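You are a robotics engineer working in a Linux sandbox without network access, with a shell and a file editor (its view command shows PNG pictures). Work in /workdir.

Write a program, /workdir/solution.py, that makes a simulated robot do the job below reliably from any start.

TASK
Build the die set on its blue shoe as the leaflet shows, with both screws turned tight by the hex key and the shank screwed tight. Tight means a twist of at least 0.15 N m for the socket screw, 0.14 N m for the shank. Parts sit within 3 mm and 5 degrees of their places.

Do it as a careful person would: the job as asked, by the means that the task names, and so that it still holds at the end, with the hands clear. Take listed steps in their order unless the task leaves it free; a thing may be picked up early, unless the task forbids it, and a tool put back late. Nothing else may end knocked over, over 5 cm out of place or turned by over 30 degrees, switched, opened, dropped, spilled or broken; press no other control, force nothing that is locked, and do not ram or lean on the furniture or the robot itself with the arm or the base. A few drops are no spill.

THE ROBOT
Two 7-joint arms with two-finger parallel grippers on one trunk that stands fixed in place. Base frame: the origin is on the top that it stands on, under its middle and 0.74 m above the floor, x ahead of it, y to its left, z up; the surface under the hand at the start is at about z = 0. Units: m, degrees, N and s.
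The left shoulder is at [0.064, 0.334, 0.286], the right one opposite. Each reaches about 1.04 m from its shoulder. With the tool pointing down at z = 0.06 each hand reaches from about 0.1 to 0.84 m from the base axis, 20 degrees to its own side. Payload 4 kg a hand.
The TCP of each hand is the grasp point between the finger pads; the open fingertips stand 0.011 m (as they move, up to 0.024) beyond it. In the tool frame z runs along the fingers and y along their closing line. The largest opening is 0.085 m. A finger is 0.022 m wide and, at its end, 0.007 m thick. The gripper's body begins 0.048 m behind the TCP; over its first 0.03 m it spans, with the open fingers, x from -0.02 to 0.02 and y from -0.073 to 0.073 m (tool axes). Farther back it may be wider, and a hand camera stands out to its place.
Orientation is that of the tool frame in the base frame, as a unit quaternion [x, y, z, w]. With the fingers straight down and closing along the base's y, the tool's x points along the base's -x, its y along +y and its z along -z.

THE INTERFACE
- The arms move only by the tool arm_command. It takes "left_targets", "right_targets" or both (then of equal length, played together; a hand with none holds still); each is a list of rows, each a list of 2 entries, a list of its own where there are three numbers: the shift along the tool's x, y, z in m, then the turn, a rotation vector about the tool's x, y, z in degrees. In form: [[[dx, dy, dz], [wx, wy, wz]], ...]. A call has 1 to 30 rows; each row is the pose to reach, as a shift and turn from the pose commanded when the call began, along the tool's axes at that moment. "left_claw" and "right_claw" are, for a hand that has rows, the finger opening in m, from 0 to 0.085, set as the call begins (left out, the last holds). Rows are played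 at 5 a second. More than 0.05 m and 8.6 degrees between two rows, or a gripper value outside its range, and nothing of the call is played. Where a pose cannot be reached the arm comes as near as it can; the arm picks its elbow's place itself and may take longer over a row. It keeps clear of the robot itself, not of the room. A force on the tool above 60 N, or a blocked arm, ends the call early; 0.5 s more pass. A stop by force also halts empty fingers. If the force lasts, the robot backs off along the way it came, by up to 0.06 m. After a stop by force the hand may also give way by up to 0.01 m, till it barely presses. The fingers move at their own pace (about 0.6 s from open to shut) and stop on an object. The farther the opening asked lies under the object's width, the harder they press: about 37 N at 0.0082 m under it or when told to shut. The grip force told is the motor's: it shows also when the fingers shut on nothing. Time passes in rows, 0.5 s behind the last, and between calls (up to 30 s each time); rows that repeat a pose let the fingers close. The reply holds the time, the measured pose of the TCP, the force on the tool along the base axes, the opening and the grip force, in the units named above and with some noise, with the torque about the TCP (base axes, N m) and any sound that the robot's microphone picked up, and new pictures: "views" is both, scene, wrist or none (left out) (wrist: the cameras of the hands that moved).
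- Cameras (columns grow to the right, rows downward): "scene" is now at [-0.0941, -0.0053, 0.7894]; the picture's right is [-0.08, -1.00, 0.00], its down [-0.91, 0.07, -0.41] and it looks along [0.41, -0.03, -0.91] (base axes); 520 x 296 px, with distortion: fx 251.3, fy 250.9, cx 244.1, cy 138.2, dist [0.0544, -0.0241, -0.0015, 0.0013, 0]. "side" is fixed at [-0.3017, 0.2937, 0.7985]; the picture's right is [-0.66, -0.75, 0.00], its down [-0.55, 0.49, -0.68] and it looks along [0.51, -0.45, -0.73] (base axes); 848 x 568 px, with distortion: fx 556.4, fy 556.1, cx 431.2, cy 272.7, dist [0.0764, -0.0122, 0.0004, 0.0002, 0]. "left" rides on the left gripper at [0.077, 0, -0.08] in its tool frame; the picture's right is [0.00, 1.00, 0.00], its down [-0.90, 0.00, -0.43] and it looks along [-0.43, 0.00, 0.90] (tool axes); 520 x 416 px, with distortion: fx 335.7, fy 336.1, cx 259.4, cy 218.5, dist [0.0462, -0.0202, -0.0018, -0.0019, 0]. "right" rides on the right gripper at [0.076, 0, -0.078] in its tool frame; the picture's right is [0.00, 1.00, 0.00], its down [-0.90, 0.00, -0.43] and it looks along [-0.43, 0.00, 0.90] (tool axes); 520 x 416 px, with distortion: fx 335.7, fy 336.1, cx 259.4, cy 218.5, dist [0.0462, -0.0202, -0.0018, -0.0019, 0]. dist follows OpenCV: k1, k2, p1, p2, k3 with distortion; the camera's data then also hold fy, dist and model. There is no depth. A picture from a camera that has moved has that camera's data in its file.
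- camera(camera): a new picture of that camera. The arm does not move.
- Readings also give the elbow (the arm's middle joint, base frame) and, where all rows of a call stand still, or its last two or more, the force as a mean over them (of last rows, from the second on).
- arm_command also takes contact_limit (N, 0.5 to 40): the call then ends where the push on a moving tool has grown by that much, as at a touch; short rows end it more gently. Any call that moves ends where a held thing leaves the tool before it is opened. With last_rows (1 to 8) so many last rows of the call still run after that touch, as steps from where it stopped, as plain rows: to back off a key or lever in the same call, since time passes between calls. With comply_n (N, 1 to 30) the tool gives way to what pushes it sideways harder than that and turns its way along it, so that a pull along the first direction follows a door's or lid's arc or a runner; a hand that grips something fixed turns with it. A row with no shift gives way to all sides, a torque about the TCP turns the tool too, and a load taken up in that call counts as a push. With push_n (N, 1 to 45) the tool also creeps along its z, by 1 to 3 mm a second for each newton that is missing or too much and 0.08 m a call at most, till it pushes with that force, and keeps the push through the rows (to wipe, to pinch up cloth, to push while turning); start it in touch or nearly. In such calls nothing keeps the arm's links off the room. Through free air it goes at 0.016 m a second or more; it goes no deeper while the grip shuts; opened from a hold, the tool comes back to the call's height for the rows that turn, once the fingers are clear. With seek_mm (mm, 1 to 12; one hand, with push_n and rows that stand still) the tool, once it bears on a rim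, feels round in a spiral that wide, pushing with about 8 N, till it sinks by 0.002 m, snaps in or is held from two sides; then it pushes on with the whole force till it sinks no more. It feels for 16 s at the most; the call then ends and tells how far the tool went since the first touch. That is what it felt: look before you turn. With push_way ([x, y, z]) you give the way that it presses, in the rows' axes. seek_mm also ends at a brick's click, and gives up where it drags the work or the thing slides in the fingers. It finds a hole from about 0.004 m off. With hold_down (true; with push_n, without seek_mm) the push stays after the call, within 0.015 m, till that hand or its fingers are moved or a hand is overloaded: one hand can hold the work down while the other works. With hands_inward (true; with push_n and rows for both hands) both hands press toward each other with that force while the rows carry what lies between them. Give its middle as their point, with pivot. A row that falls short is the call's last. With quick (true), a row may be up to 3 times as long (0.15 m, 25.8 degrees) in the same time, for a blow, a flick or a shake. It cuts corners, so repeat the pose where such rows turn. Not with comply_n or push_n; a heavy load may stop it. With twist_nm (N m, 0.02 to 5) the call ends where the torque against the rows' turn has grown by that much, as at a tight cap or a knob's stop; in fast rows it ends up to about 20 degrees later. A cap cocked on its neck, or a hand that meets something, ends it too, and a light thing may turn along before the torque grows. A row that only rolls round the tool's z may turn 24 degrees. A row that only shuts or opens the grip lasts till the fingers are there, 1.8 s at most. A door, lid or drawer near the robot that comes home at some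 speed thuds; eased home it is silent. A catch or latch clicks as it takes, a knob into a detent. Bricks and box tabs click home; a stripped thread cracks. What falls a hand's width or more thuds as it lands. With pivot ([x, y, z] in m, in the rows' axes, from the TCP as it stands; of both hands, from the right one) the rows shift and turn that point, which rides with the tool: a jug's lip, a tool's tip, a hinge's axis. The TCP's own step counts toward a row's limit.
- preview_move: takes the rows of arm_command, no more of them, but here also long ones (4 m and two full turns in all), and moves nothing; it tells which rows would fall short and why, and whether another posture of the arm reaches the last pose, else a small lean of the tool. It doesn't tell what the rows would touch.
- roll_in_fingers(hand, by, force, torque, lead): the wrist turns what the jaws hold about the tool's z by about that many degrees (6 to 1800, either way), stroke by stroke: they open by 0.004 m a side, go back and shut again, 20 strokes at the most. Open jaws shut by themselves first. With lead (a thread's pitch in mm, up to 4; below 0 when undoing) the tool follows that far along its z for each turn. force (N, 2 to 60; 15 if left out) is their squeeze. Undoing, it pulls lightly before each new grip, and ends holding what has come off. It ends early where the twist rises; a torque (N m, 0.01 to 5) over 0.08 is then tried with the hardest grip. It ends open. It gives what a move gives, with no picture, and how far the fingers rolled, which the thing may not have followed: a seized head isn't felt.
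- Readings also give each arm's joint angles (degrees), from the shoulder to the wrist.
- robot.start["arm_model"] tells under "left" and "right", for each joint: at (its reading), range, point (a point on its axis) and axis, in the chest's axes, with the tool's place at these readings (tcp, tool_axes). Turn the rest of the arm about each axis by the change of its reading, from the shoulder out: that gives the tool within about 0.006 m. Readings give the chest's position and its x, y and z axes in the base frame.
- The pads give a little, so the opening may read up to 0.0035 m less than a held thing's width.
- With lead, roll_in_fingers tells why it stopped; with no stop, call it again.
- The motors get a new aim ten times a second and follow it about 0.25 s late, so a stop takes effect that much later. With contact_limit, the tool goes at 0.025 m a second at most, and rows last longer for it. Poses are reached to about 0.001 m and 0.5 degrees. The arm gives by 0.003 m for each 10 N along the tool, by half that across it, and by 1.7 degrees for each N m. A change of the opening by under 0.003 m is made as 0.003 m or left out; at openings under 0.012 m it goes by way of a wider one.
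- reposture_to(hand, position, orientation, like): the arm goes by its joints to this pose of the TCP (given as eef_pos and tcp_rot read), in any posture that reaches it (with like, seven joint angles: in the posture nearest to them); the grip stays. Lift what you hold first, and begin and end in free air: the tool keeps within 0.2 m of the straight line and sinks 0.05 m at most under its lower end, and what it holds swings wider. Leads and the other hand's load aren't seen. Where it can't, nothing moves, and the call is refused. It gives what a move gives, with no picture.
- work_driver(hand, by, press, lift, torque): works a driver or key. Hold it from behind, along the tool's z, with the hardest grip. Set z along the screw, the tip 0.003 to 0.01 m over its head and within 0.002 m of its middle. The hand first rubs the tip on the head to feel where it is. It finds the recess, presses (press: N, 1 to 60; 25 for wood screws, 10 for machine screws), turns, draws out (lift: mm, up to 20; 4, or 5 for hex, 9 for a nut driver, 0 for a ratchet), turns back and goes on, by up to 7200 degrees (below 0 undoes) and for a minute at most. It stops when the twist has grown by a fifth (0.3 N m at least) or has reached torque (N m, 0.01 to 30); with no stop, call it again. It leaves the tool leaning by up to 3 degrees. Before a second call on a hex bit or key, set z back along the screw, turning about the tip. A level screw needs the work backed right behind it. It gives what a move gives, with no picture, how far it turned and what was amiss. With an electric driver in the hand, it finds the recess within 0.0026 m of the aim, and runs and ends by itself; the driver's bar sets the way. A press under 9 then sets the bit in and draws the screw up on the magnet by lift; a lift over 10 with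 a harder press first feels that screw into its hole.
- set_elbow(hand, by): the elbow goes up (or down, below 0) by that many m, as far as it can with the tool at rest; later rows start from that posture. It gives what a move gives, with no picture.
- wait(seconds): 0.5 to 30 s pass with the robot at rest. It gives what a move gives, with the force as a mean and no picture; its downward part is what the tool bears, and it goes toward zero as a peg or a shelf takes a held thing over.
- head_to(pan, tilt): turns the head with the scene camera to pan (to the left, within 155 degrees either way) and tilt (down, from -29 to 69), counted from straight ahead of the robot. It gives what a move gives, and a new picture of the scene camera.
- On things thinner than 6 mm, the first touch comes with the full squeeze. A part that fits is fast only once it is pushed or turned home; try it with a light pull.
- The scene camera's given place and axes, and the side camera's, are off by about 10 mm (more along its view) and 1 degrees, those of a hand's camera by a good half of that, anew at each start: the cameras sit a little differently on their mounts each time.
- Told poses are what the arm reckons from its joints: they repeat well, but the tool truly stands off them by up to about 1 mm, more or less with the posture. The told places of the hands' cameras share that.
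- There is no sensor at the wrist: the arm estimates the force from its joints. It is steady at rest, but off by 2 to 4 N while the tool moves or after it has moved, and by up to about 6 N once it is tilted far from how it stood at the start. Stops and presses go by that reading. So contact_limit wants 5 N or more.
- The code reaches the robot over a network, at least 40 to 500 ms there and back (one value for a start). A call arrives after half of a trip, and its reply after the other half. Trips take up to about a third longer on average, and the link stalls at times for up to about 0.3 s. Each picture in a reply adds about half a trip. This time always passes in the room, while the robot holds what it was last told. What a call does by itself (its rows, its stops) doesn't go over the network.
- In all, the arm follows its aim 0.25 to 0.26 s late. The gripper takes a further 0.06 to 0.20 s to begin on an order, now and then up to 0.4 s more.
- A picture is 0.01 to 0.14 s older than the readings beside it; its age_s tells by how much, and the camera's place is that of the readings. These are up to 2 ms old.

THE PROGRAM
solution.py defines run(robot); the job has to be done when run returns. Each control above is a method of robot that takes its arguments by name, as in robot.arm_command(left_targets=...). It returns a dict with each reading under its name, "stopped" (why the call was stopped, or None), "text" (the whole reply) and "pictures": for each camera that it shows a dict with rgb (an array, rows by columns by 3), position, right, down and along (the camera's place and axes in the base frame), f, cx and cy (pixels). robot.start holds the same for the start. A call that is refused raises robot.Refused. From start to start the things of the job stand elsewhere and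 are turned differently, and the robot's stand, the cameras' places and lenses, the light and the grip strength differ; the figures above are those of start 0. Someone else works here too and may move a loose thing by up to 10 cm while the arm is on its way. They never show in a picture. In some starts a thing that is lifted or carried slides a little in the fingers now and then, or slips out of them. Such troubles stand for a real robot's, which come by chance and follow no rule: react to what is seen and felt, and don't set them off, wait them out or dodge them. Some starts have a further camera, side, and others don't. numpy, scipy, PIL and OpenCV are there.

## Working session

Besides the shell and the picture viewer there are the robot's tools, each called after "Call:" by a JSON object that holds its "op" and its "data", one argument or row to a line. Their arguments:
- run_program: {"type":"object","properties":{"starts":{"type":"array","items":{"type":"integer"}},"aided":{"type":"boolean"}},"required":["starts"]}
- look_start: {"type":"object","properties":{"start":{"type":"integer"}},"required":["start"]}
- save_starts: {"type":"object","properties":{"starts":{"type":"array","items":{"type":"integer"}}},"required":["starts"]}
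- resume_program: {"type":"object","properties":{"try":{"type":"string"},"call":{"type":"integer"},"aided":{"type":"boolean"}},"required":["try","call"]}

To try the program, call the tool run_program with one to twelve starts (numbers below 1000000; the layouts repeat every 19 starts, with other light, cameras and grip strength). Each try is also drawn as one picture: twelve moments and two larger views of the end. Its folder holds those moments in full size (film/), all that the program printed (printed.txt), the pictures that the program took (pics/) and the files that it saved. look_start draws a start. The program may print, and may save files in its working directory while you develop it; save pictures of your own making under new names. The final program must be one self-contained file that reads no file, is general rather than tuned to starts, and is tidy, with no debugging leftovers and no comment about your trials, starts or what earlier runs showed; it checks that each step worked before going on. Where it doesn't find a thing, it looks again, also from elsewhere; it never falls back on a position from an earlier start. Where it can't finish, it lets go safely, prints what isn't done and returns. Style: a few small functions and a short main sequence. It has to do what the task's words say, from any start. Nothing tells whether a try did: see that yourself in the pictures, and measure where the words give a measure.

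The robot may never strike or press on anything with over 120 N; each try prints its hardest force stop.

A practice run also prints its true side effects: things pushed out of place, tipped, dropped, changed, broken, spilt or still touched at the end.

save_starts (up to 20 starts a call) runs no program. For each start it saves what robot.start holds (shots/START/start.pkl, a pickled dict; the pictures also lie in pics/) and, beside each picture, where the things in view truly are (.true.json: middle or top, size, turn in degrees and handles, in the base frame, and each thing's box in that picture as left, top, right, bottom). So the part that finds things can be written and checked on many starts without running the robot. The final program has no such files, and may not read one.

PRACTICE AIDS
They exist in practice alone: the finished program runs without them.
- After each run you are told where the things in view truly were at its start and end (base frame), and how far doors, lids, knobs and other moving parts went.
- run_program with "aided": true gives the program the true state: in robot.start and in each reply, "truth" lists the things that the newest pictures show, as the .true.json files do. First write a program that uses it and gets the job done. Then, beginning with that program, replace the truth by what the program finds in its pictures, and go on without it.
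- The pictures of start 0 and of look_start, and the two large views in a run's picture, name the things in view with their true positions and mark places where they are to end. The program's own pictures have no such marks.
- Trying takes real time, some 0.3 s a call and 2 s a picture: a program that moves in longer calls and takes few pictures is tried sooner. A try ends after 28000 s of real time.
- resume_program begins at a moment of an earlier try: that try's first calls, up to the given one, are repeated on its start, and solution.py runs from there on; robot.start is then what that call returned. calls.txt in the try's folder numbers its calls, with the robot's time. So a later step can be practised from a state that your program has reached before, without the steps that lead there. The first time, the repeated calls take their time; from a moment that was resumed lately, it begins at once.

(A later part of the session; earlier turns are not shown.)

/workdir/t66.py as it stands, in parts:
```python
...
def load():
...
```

View /workdir/v/last039.png

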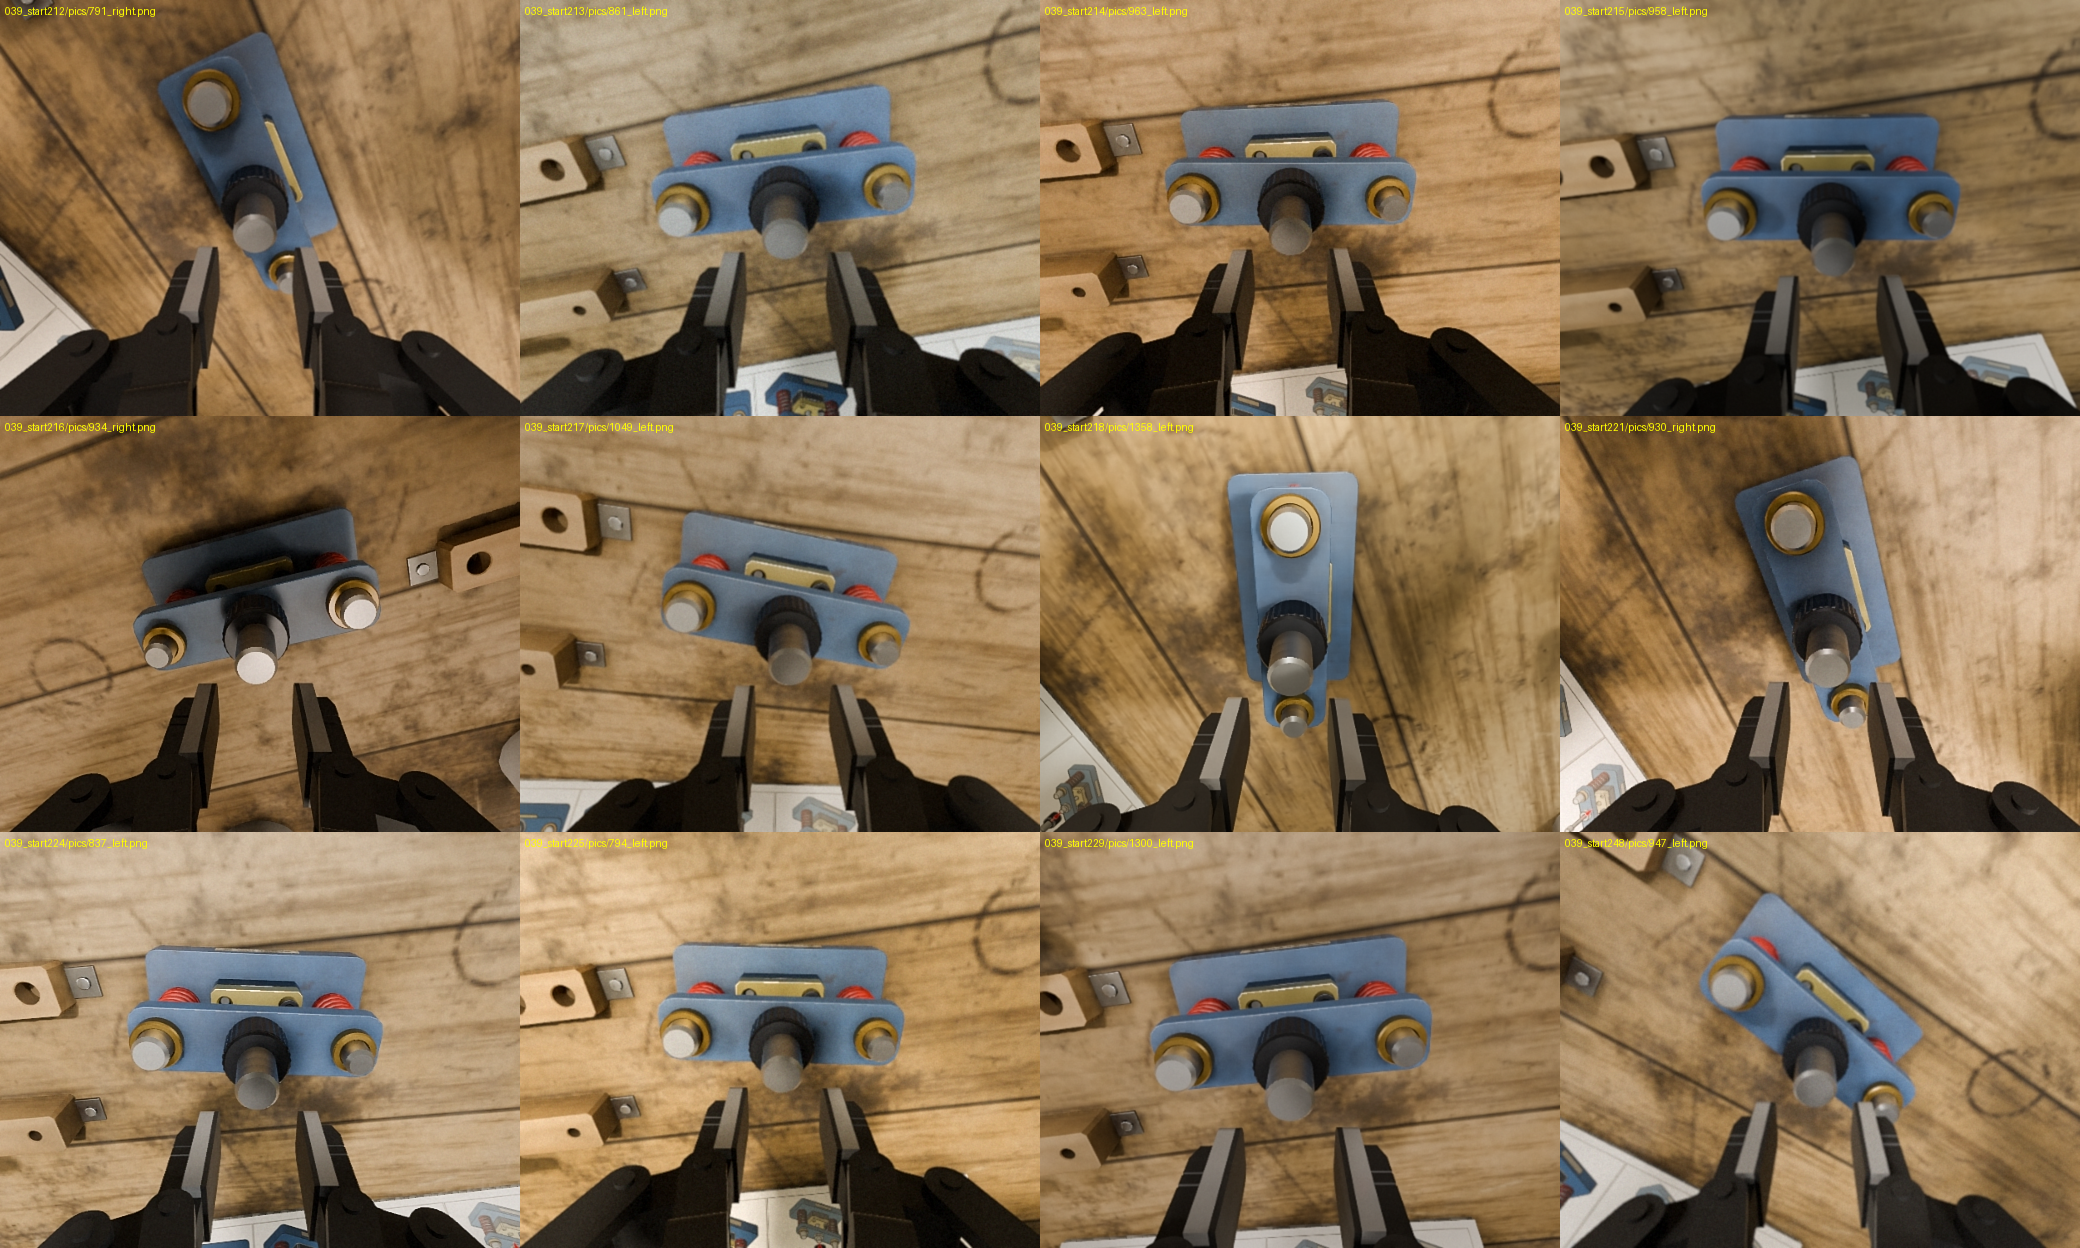

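View /workdir/v/end039.png

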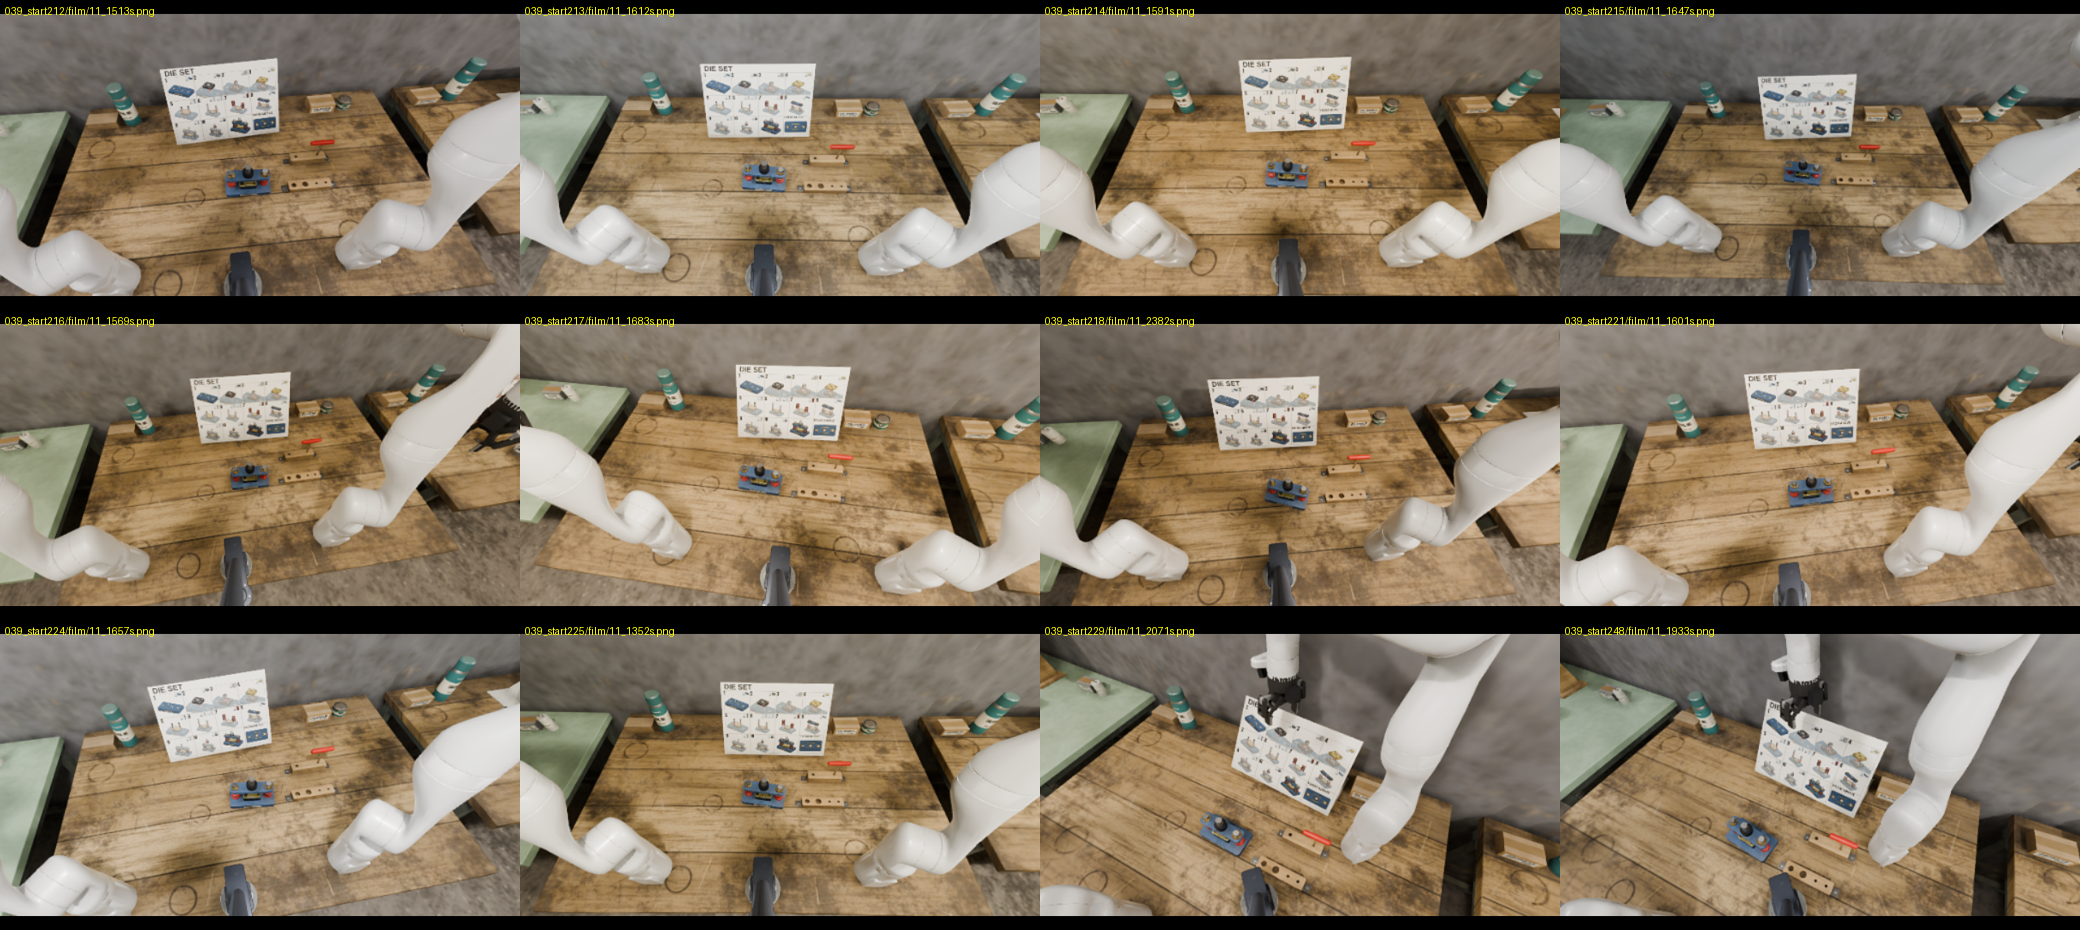

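View /workdir/v/last214.png

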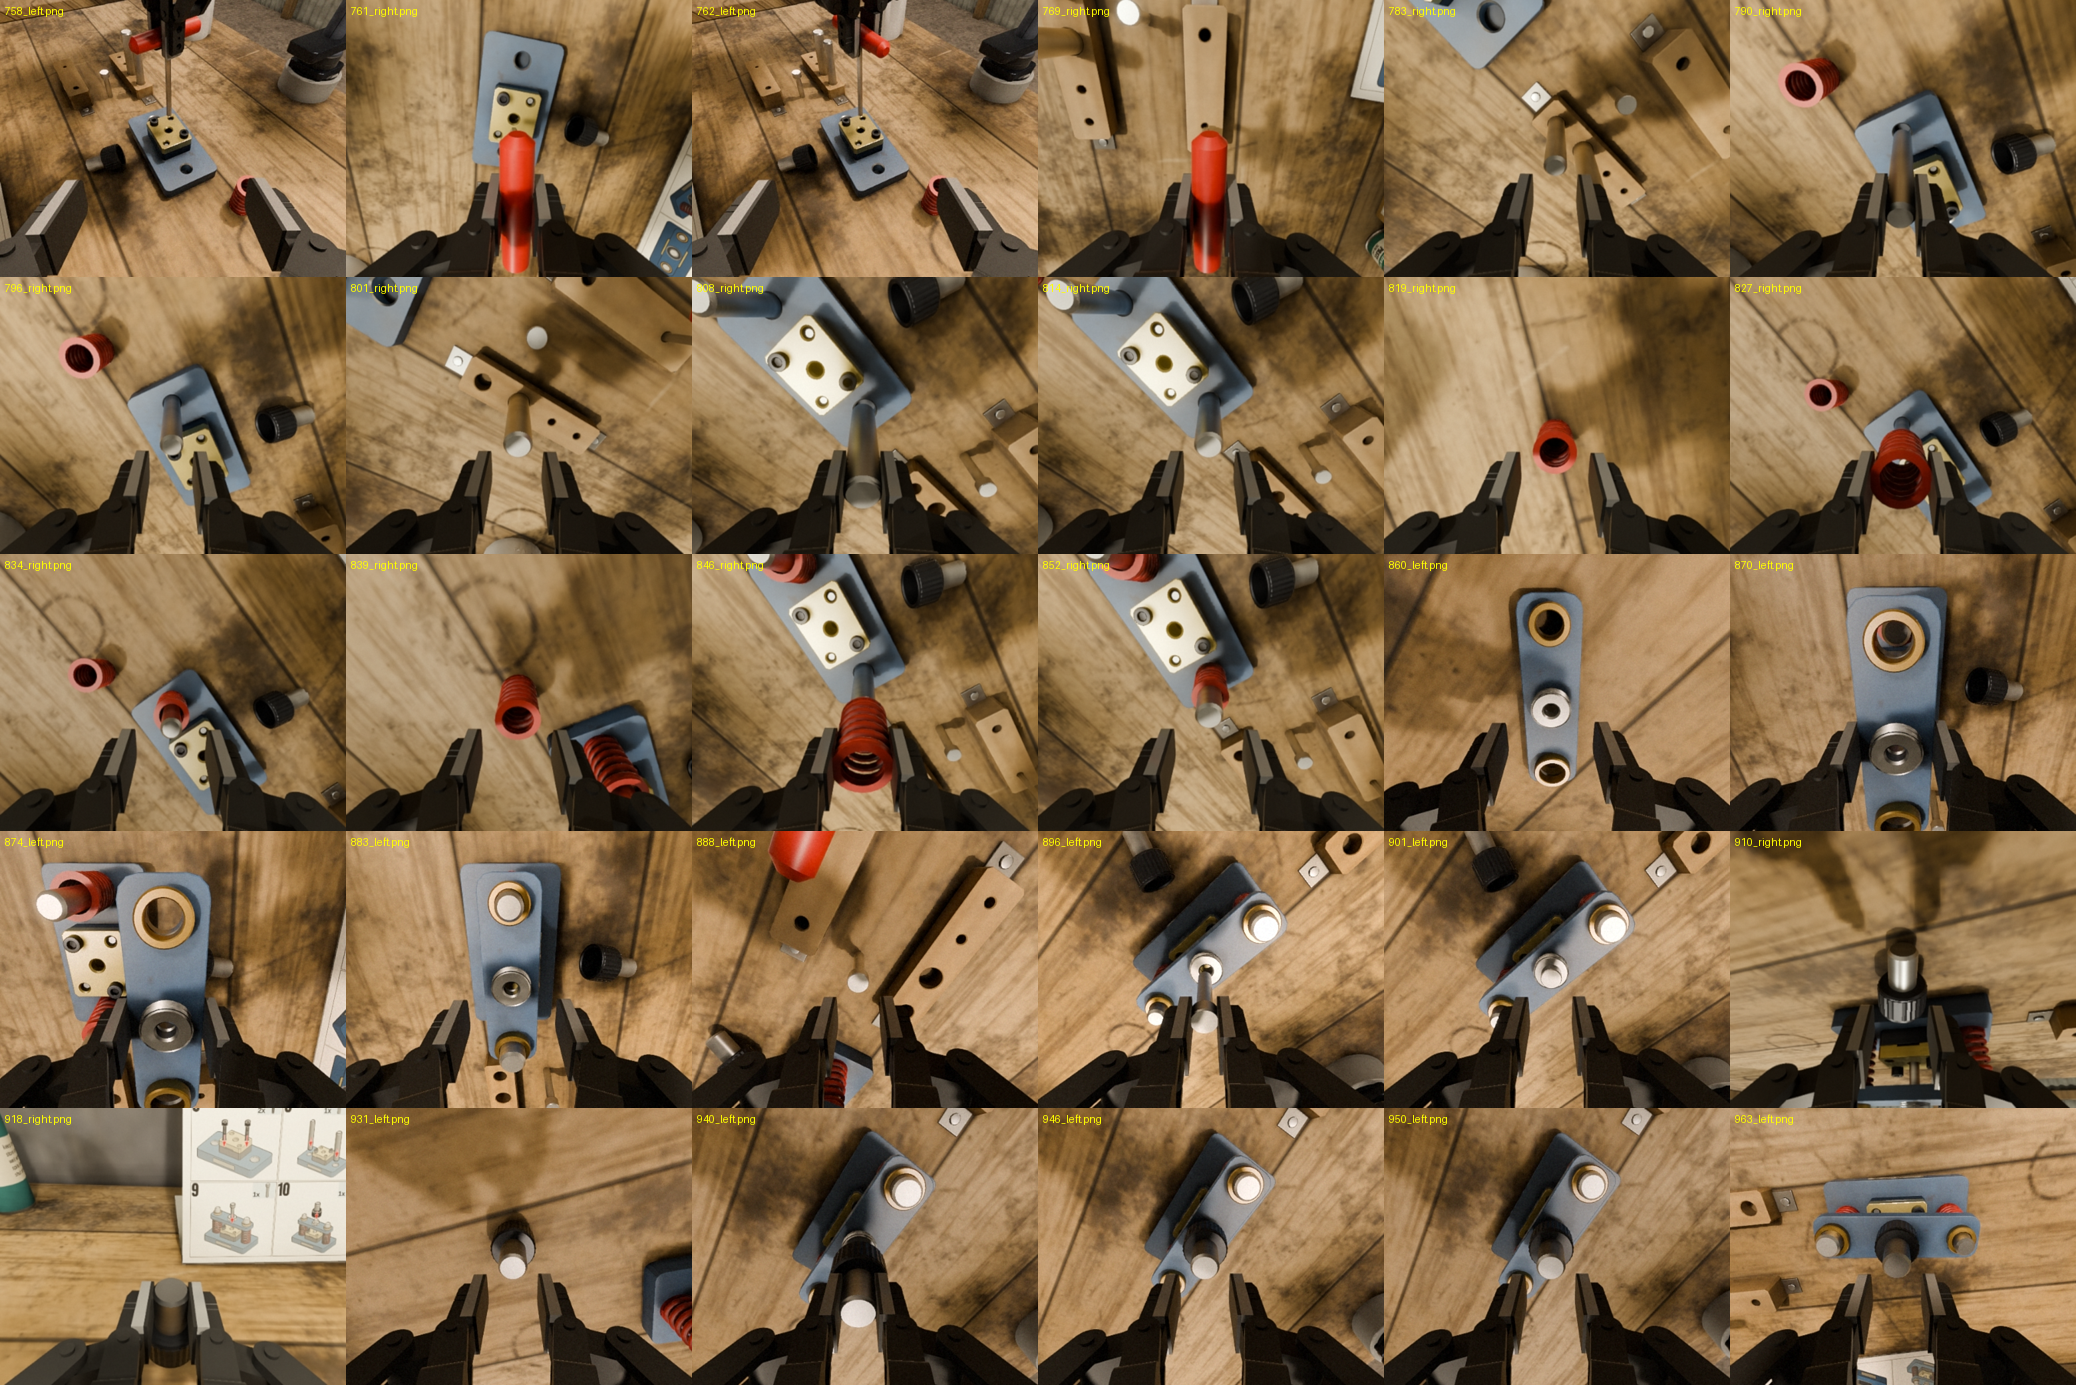

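View /workdir/v/last225.png

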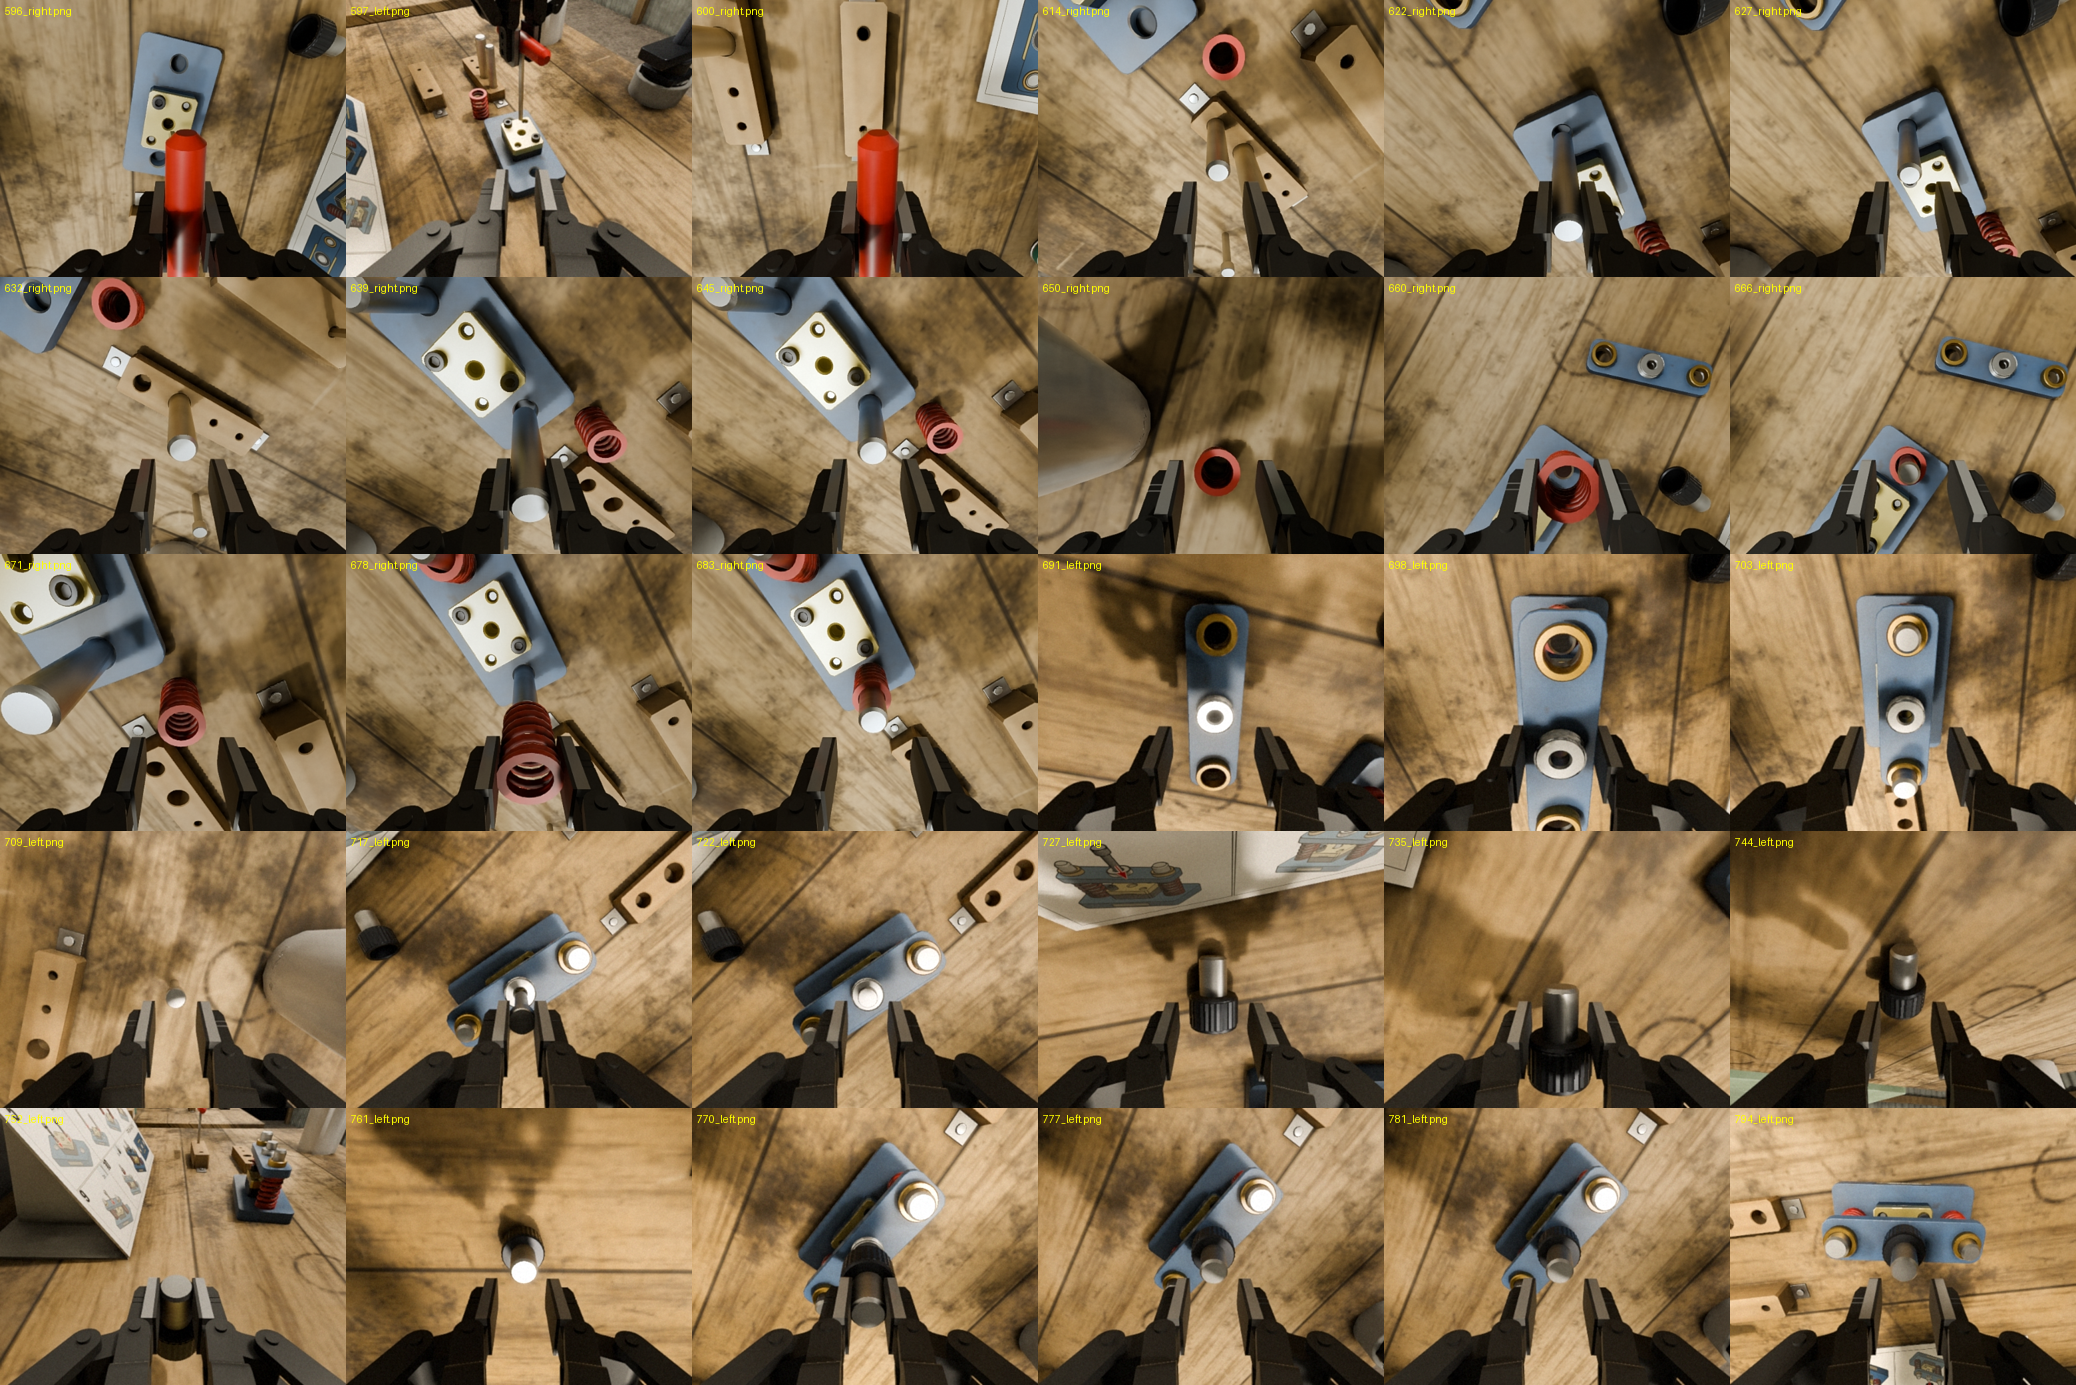

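```bash
cd /workdir; cat > t95.py <<'EOF'
import glob, json, numpy as np, pickle
from PIL import Image, ImageDraw
key=lambda p:int(p.split('/')[-1].split('_')[0])
eps=[]
for d in sorted(glob.glob('runs/03[89]_*')):
    f=[p for p in sorted(glob.glob(d+'/pics/*.png'),key=key) if key(p)>0 and ('left' in p or 'right' in p)]
    J=[json.load(open(p[:-4]+'.json')) for p in f]
    hi=[j['position'][2]>0.33 and j['along'][2]<-0.6 for j in J]
    runs=[]; i=0
    while i<len(f):
        if hi[i]:
            k=i
            while any(hi[k+1:k+5]): k+=1
            if sum(hi[i:k+1])>=6: runs.append((i,k))
            i=k+1
        else: i+=1
    print(d[5:],[(key(f[a]),b-a+1) for a,b in runs])
    eps+=[(d,f[a-2:a]+f[b+1:b+5]) for a,b in runs[1:]]
print(len(eps),'episodes in',len({d for d,_ in eps}),'tries')
for m in range(0,len(eps),7):
    W=Image.new('RGB',(312*6,250*7))
    for r,(d,ps) in enumerate(eps[m:m+7]):
        for c,p in enumerate(ps):
            im=Image.open(p).convert('RGB').resize((312,250)); ImageDraw.Draw(im).text((4,4),d[-3:]+' '+p.split('/')[-1],fill='yellow'); W.paste(im,(312*c,250*r))
    W.save(f'v/eps{m//7}.png')
EOF
python3 t95.py; ls v/eps*
```

```text
038_start200 [(14, 21), (248, 18), (942, 18)]
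038_start201 [(15, 21), (896, 18), (1001, 18)]
038_start202 [(14, 21), (693, 18), (796, 18), (972, 18)]
038_start203 [(17, 21), (649, 18)]
038_start204 [(15, 21)]
038_start205 [(17, 21), (123, 18)]
038_start206 [(15, 21), (345, 18), (493, 37), (672, 18), (1184, 18), (1403, 18)]
038_start207 [(14, 21)]
038_start208 [(15, 21)]
038_start209 [(14, 21), (706, 18)]
038_start210 [(13, 17), (609, 13), (832, 14)]
038_start211 [(16, 21), (237, 18), (879, 18), (983, 18)]
039_start212 [(17, 21)]
039_start213 [(16, 21)]
039_start214 [(14, 21), (132, 18), (323, 18)]
039_start215 [(14, 21), (647, 18), (833, 18)]
039_start216 [(16, 21)]
039_start217 [(15, 21), (176, 37)]
039_start218 [(13, 21), (141, 18), (263, 18), (980, 18), (1150, 18), (1254, 18)]
039_start221 [(16, 21)]
039_start224 [(15, 21)]
039_start225 [(15, 21)]
039_start229 [(14, 17), (114, 14), (280, 14), (844, 13), (925, 14), (1090, 14), (1218, 14)]
039_start248 [(14, 17), (641, 13), (864, 14)]
38 episodes in 15 tries
v/eps0.png
v/eps1.png
v/eps2.png
v/eps3.png
v/eps4.png
v/eps5.png
```

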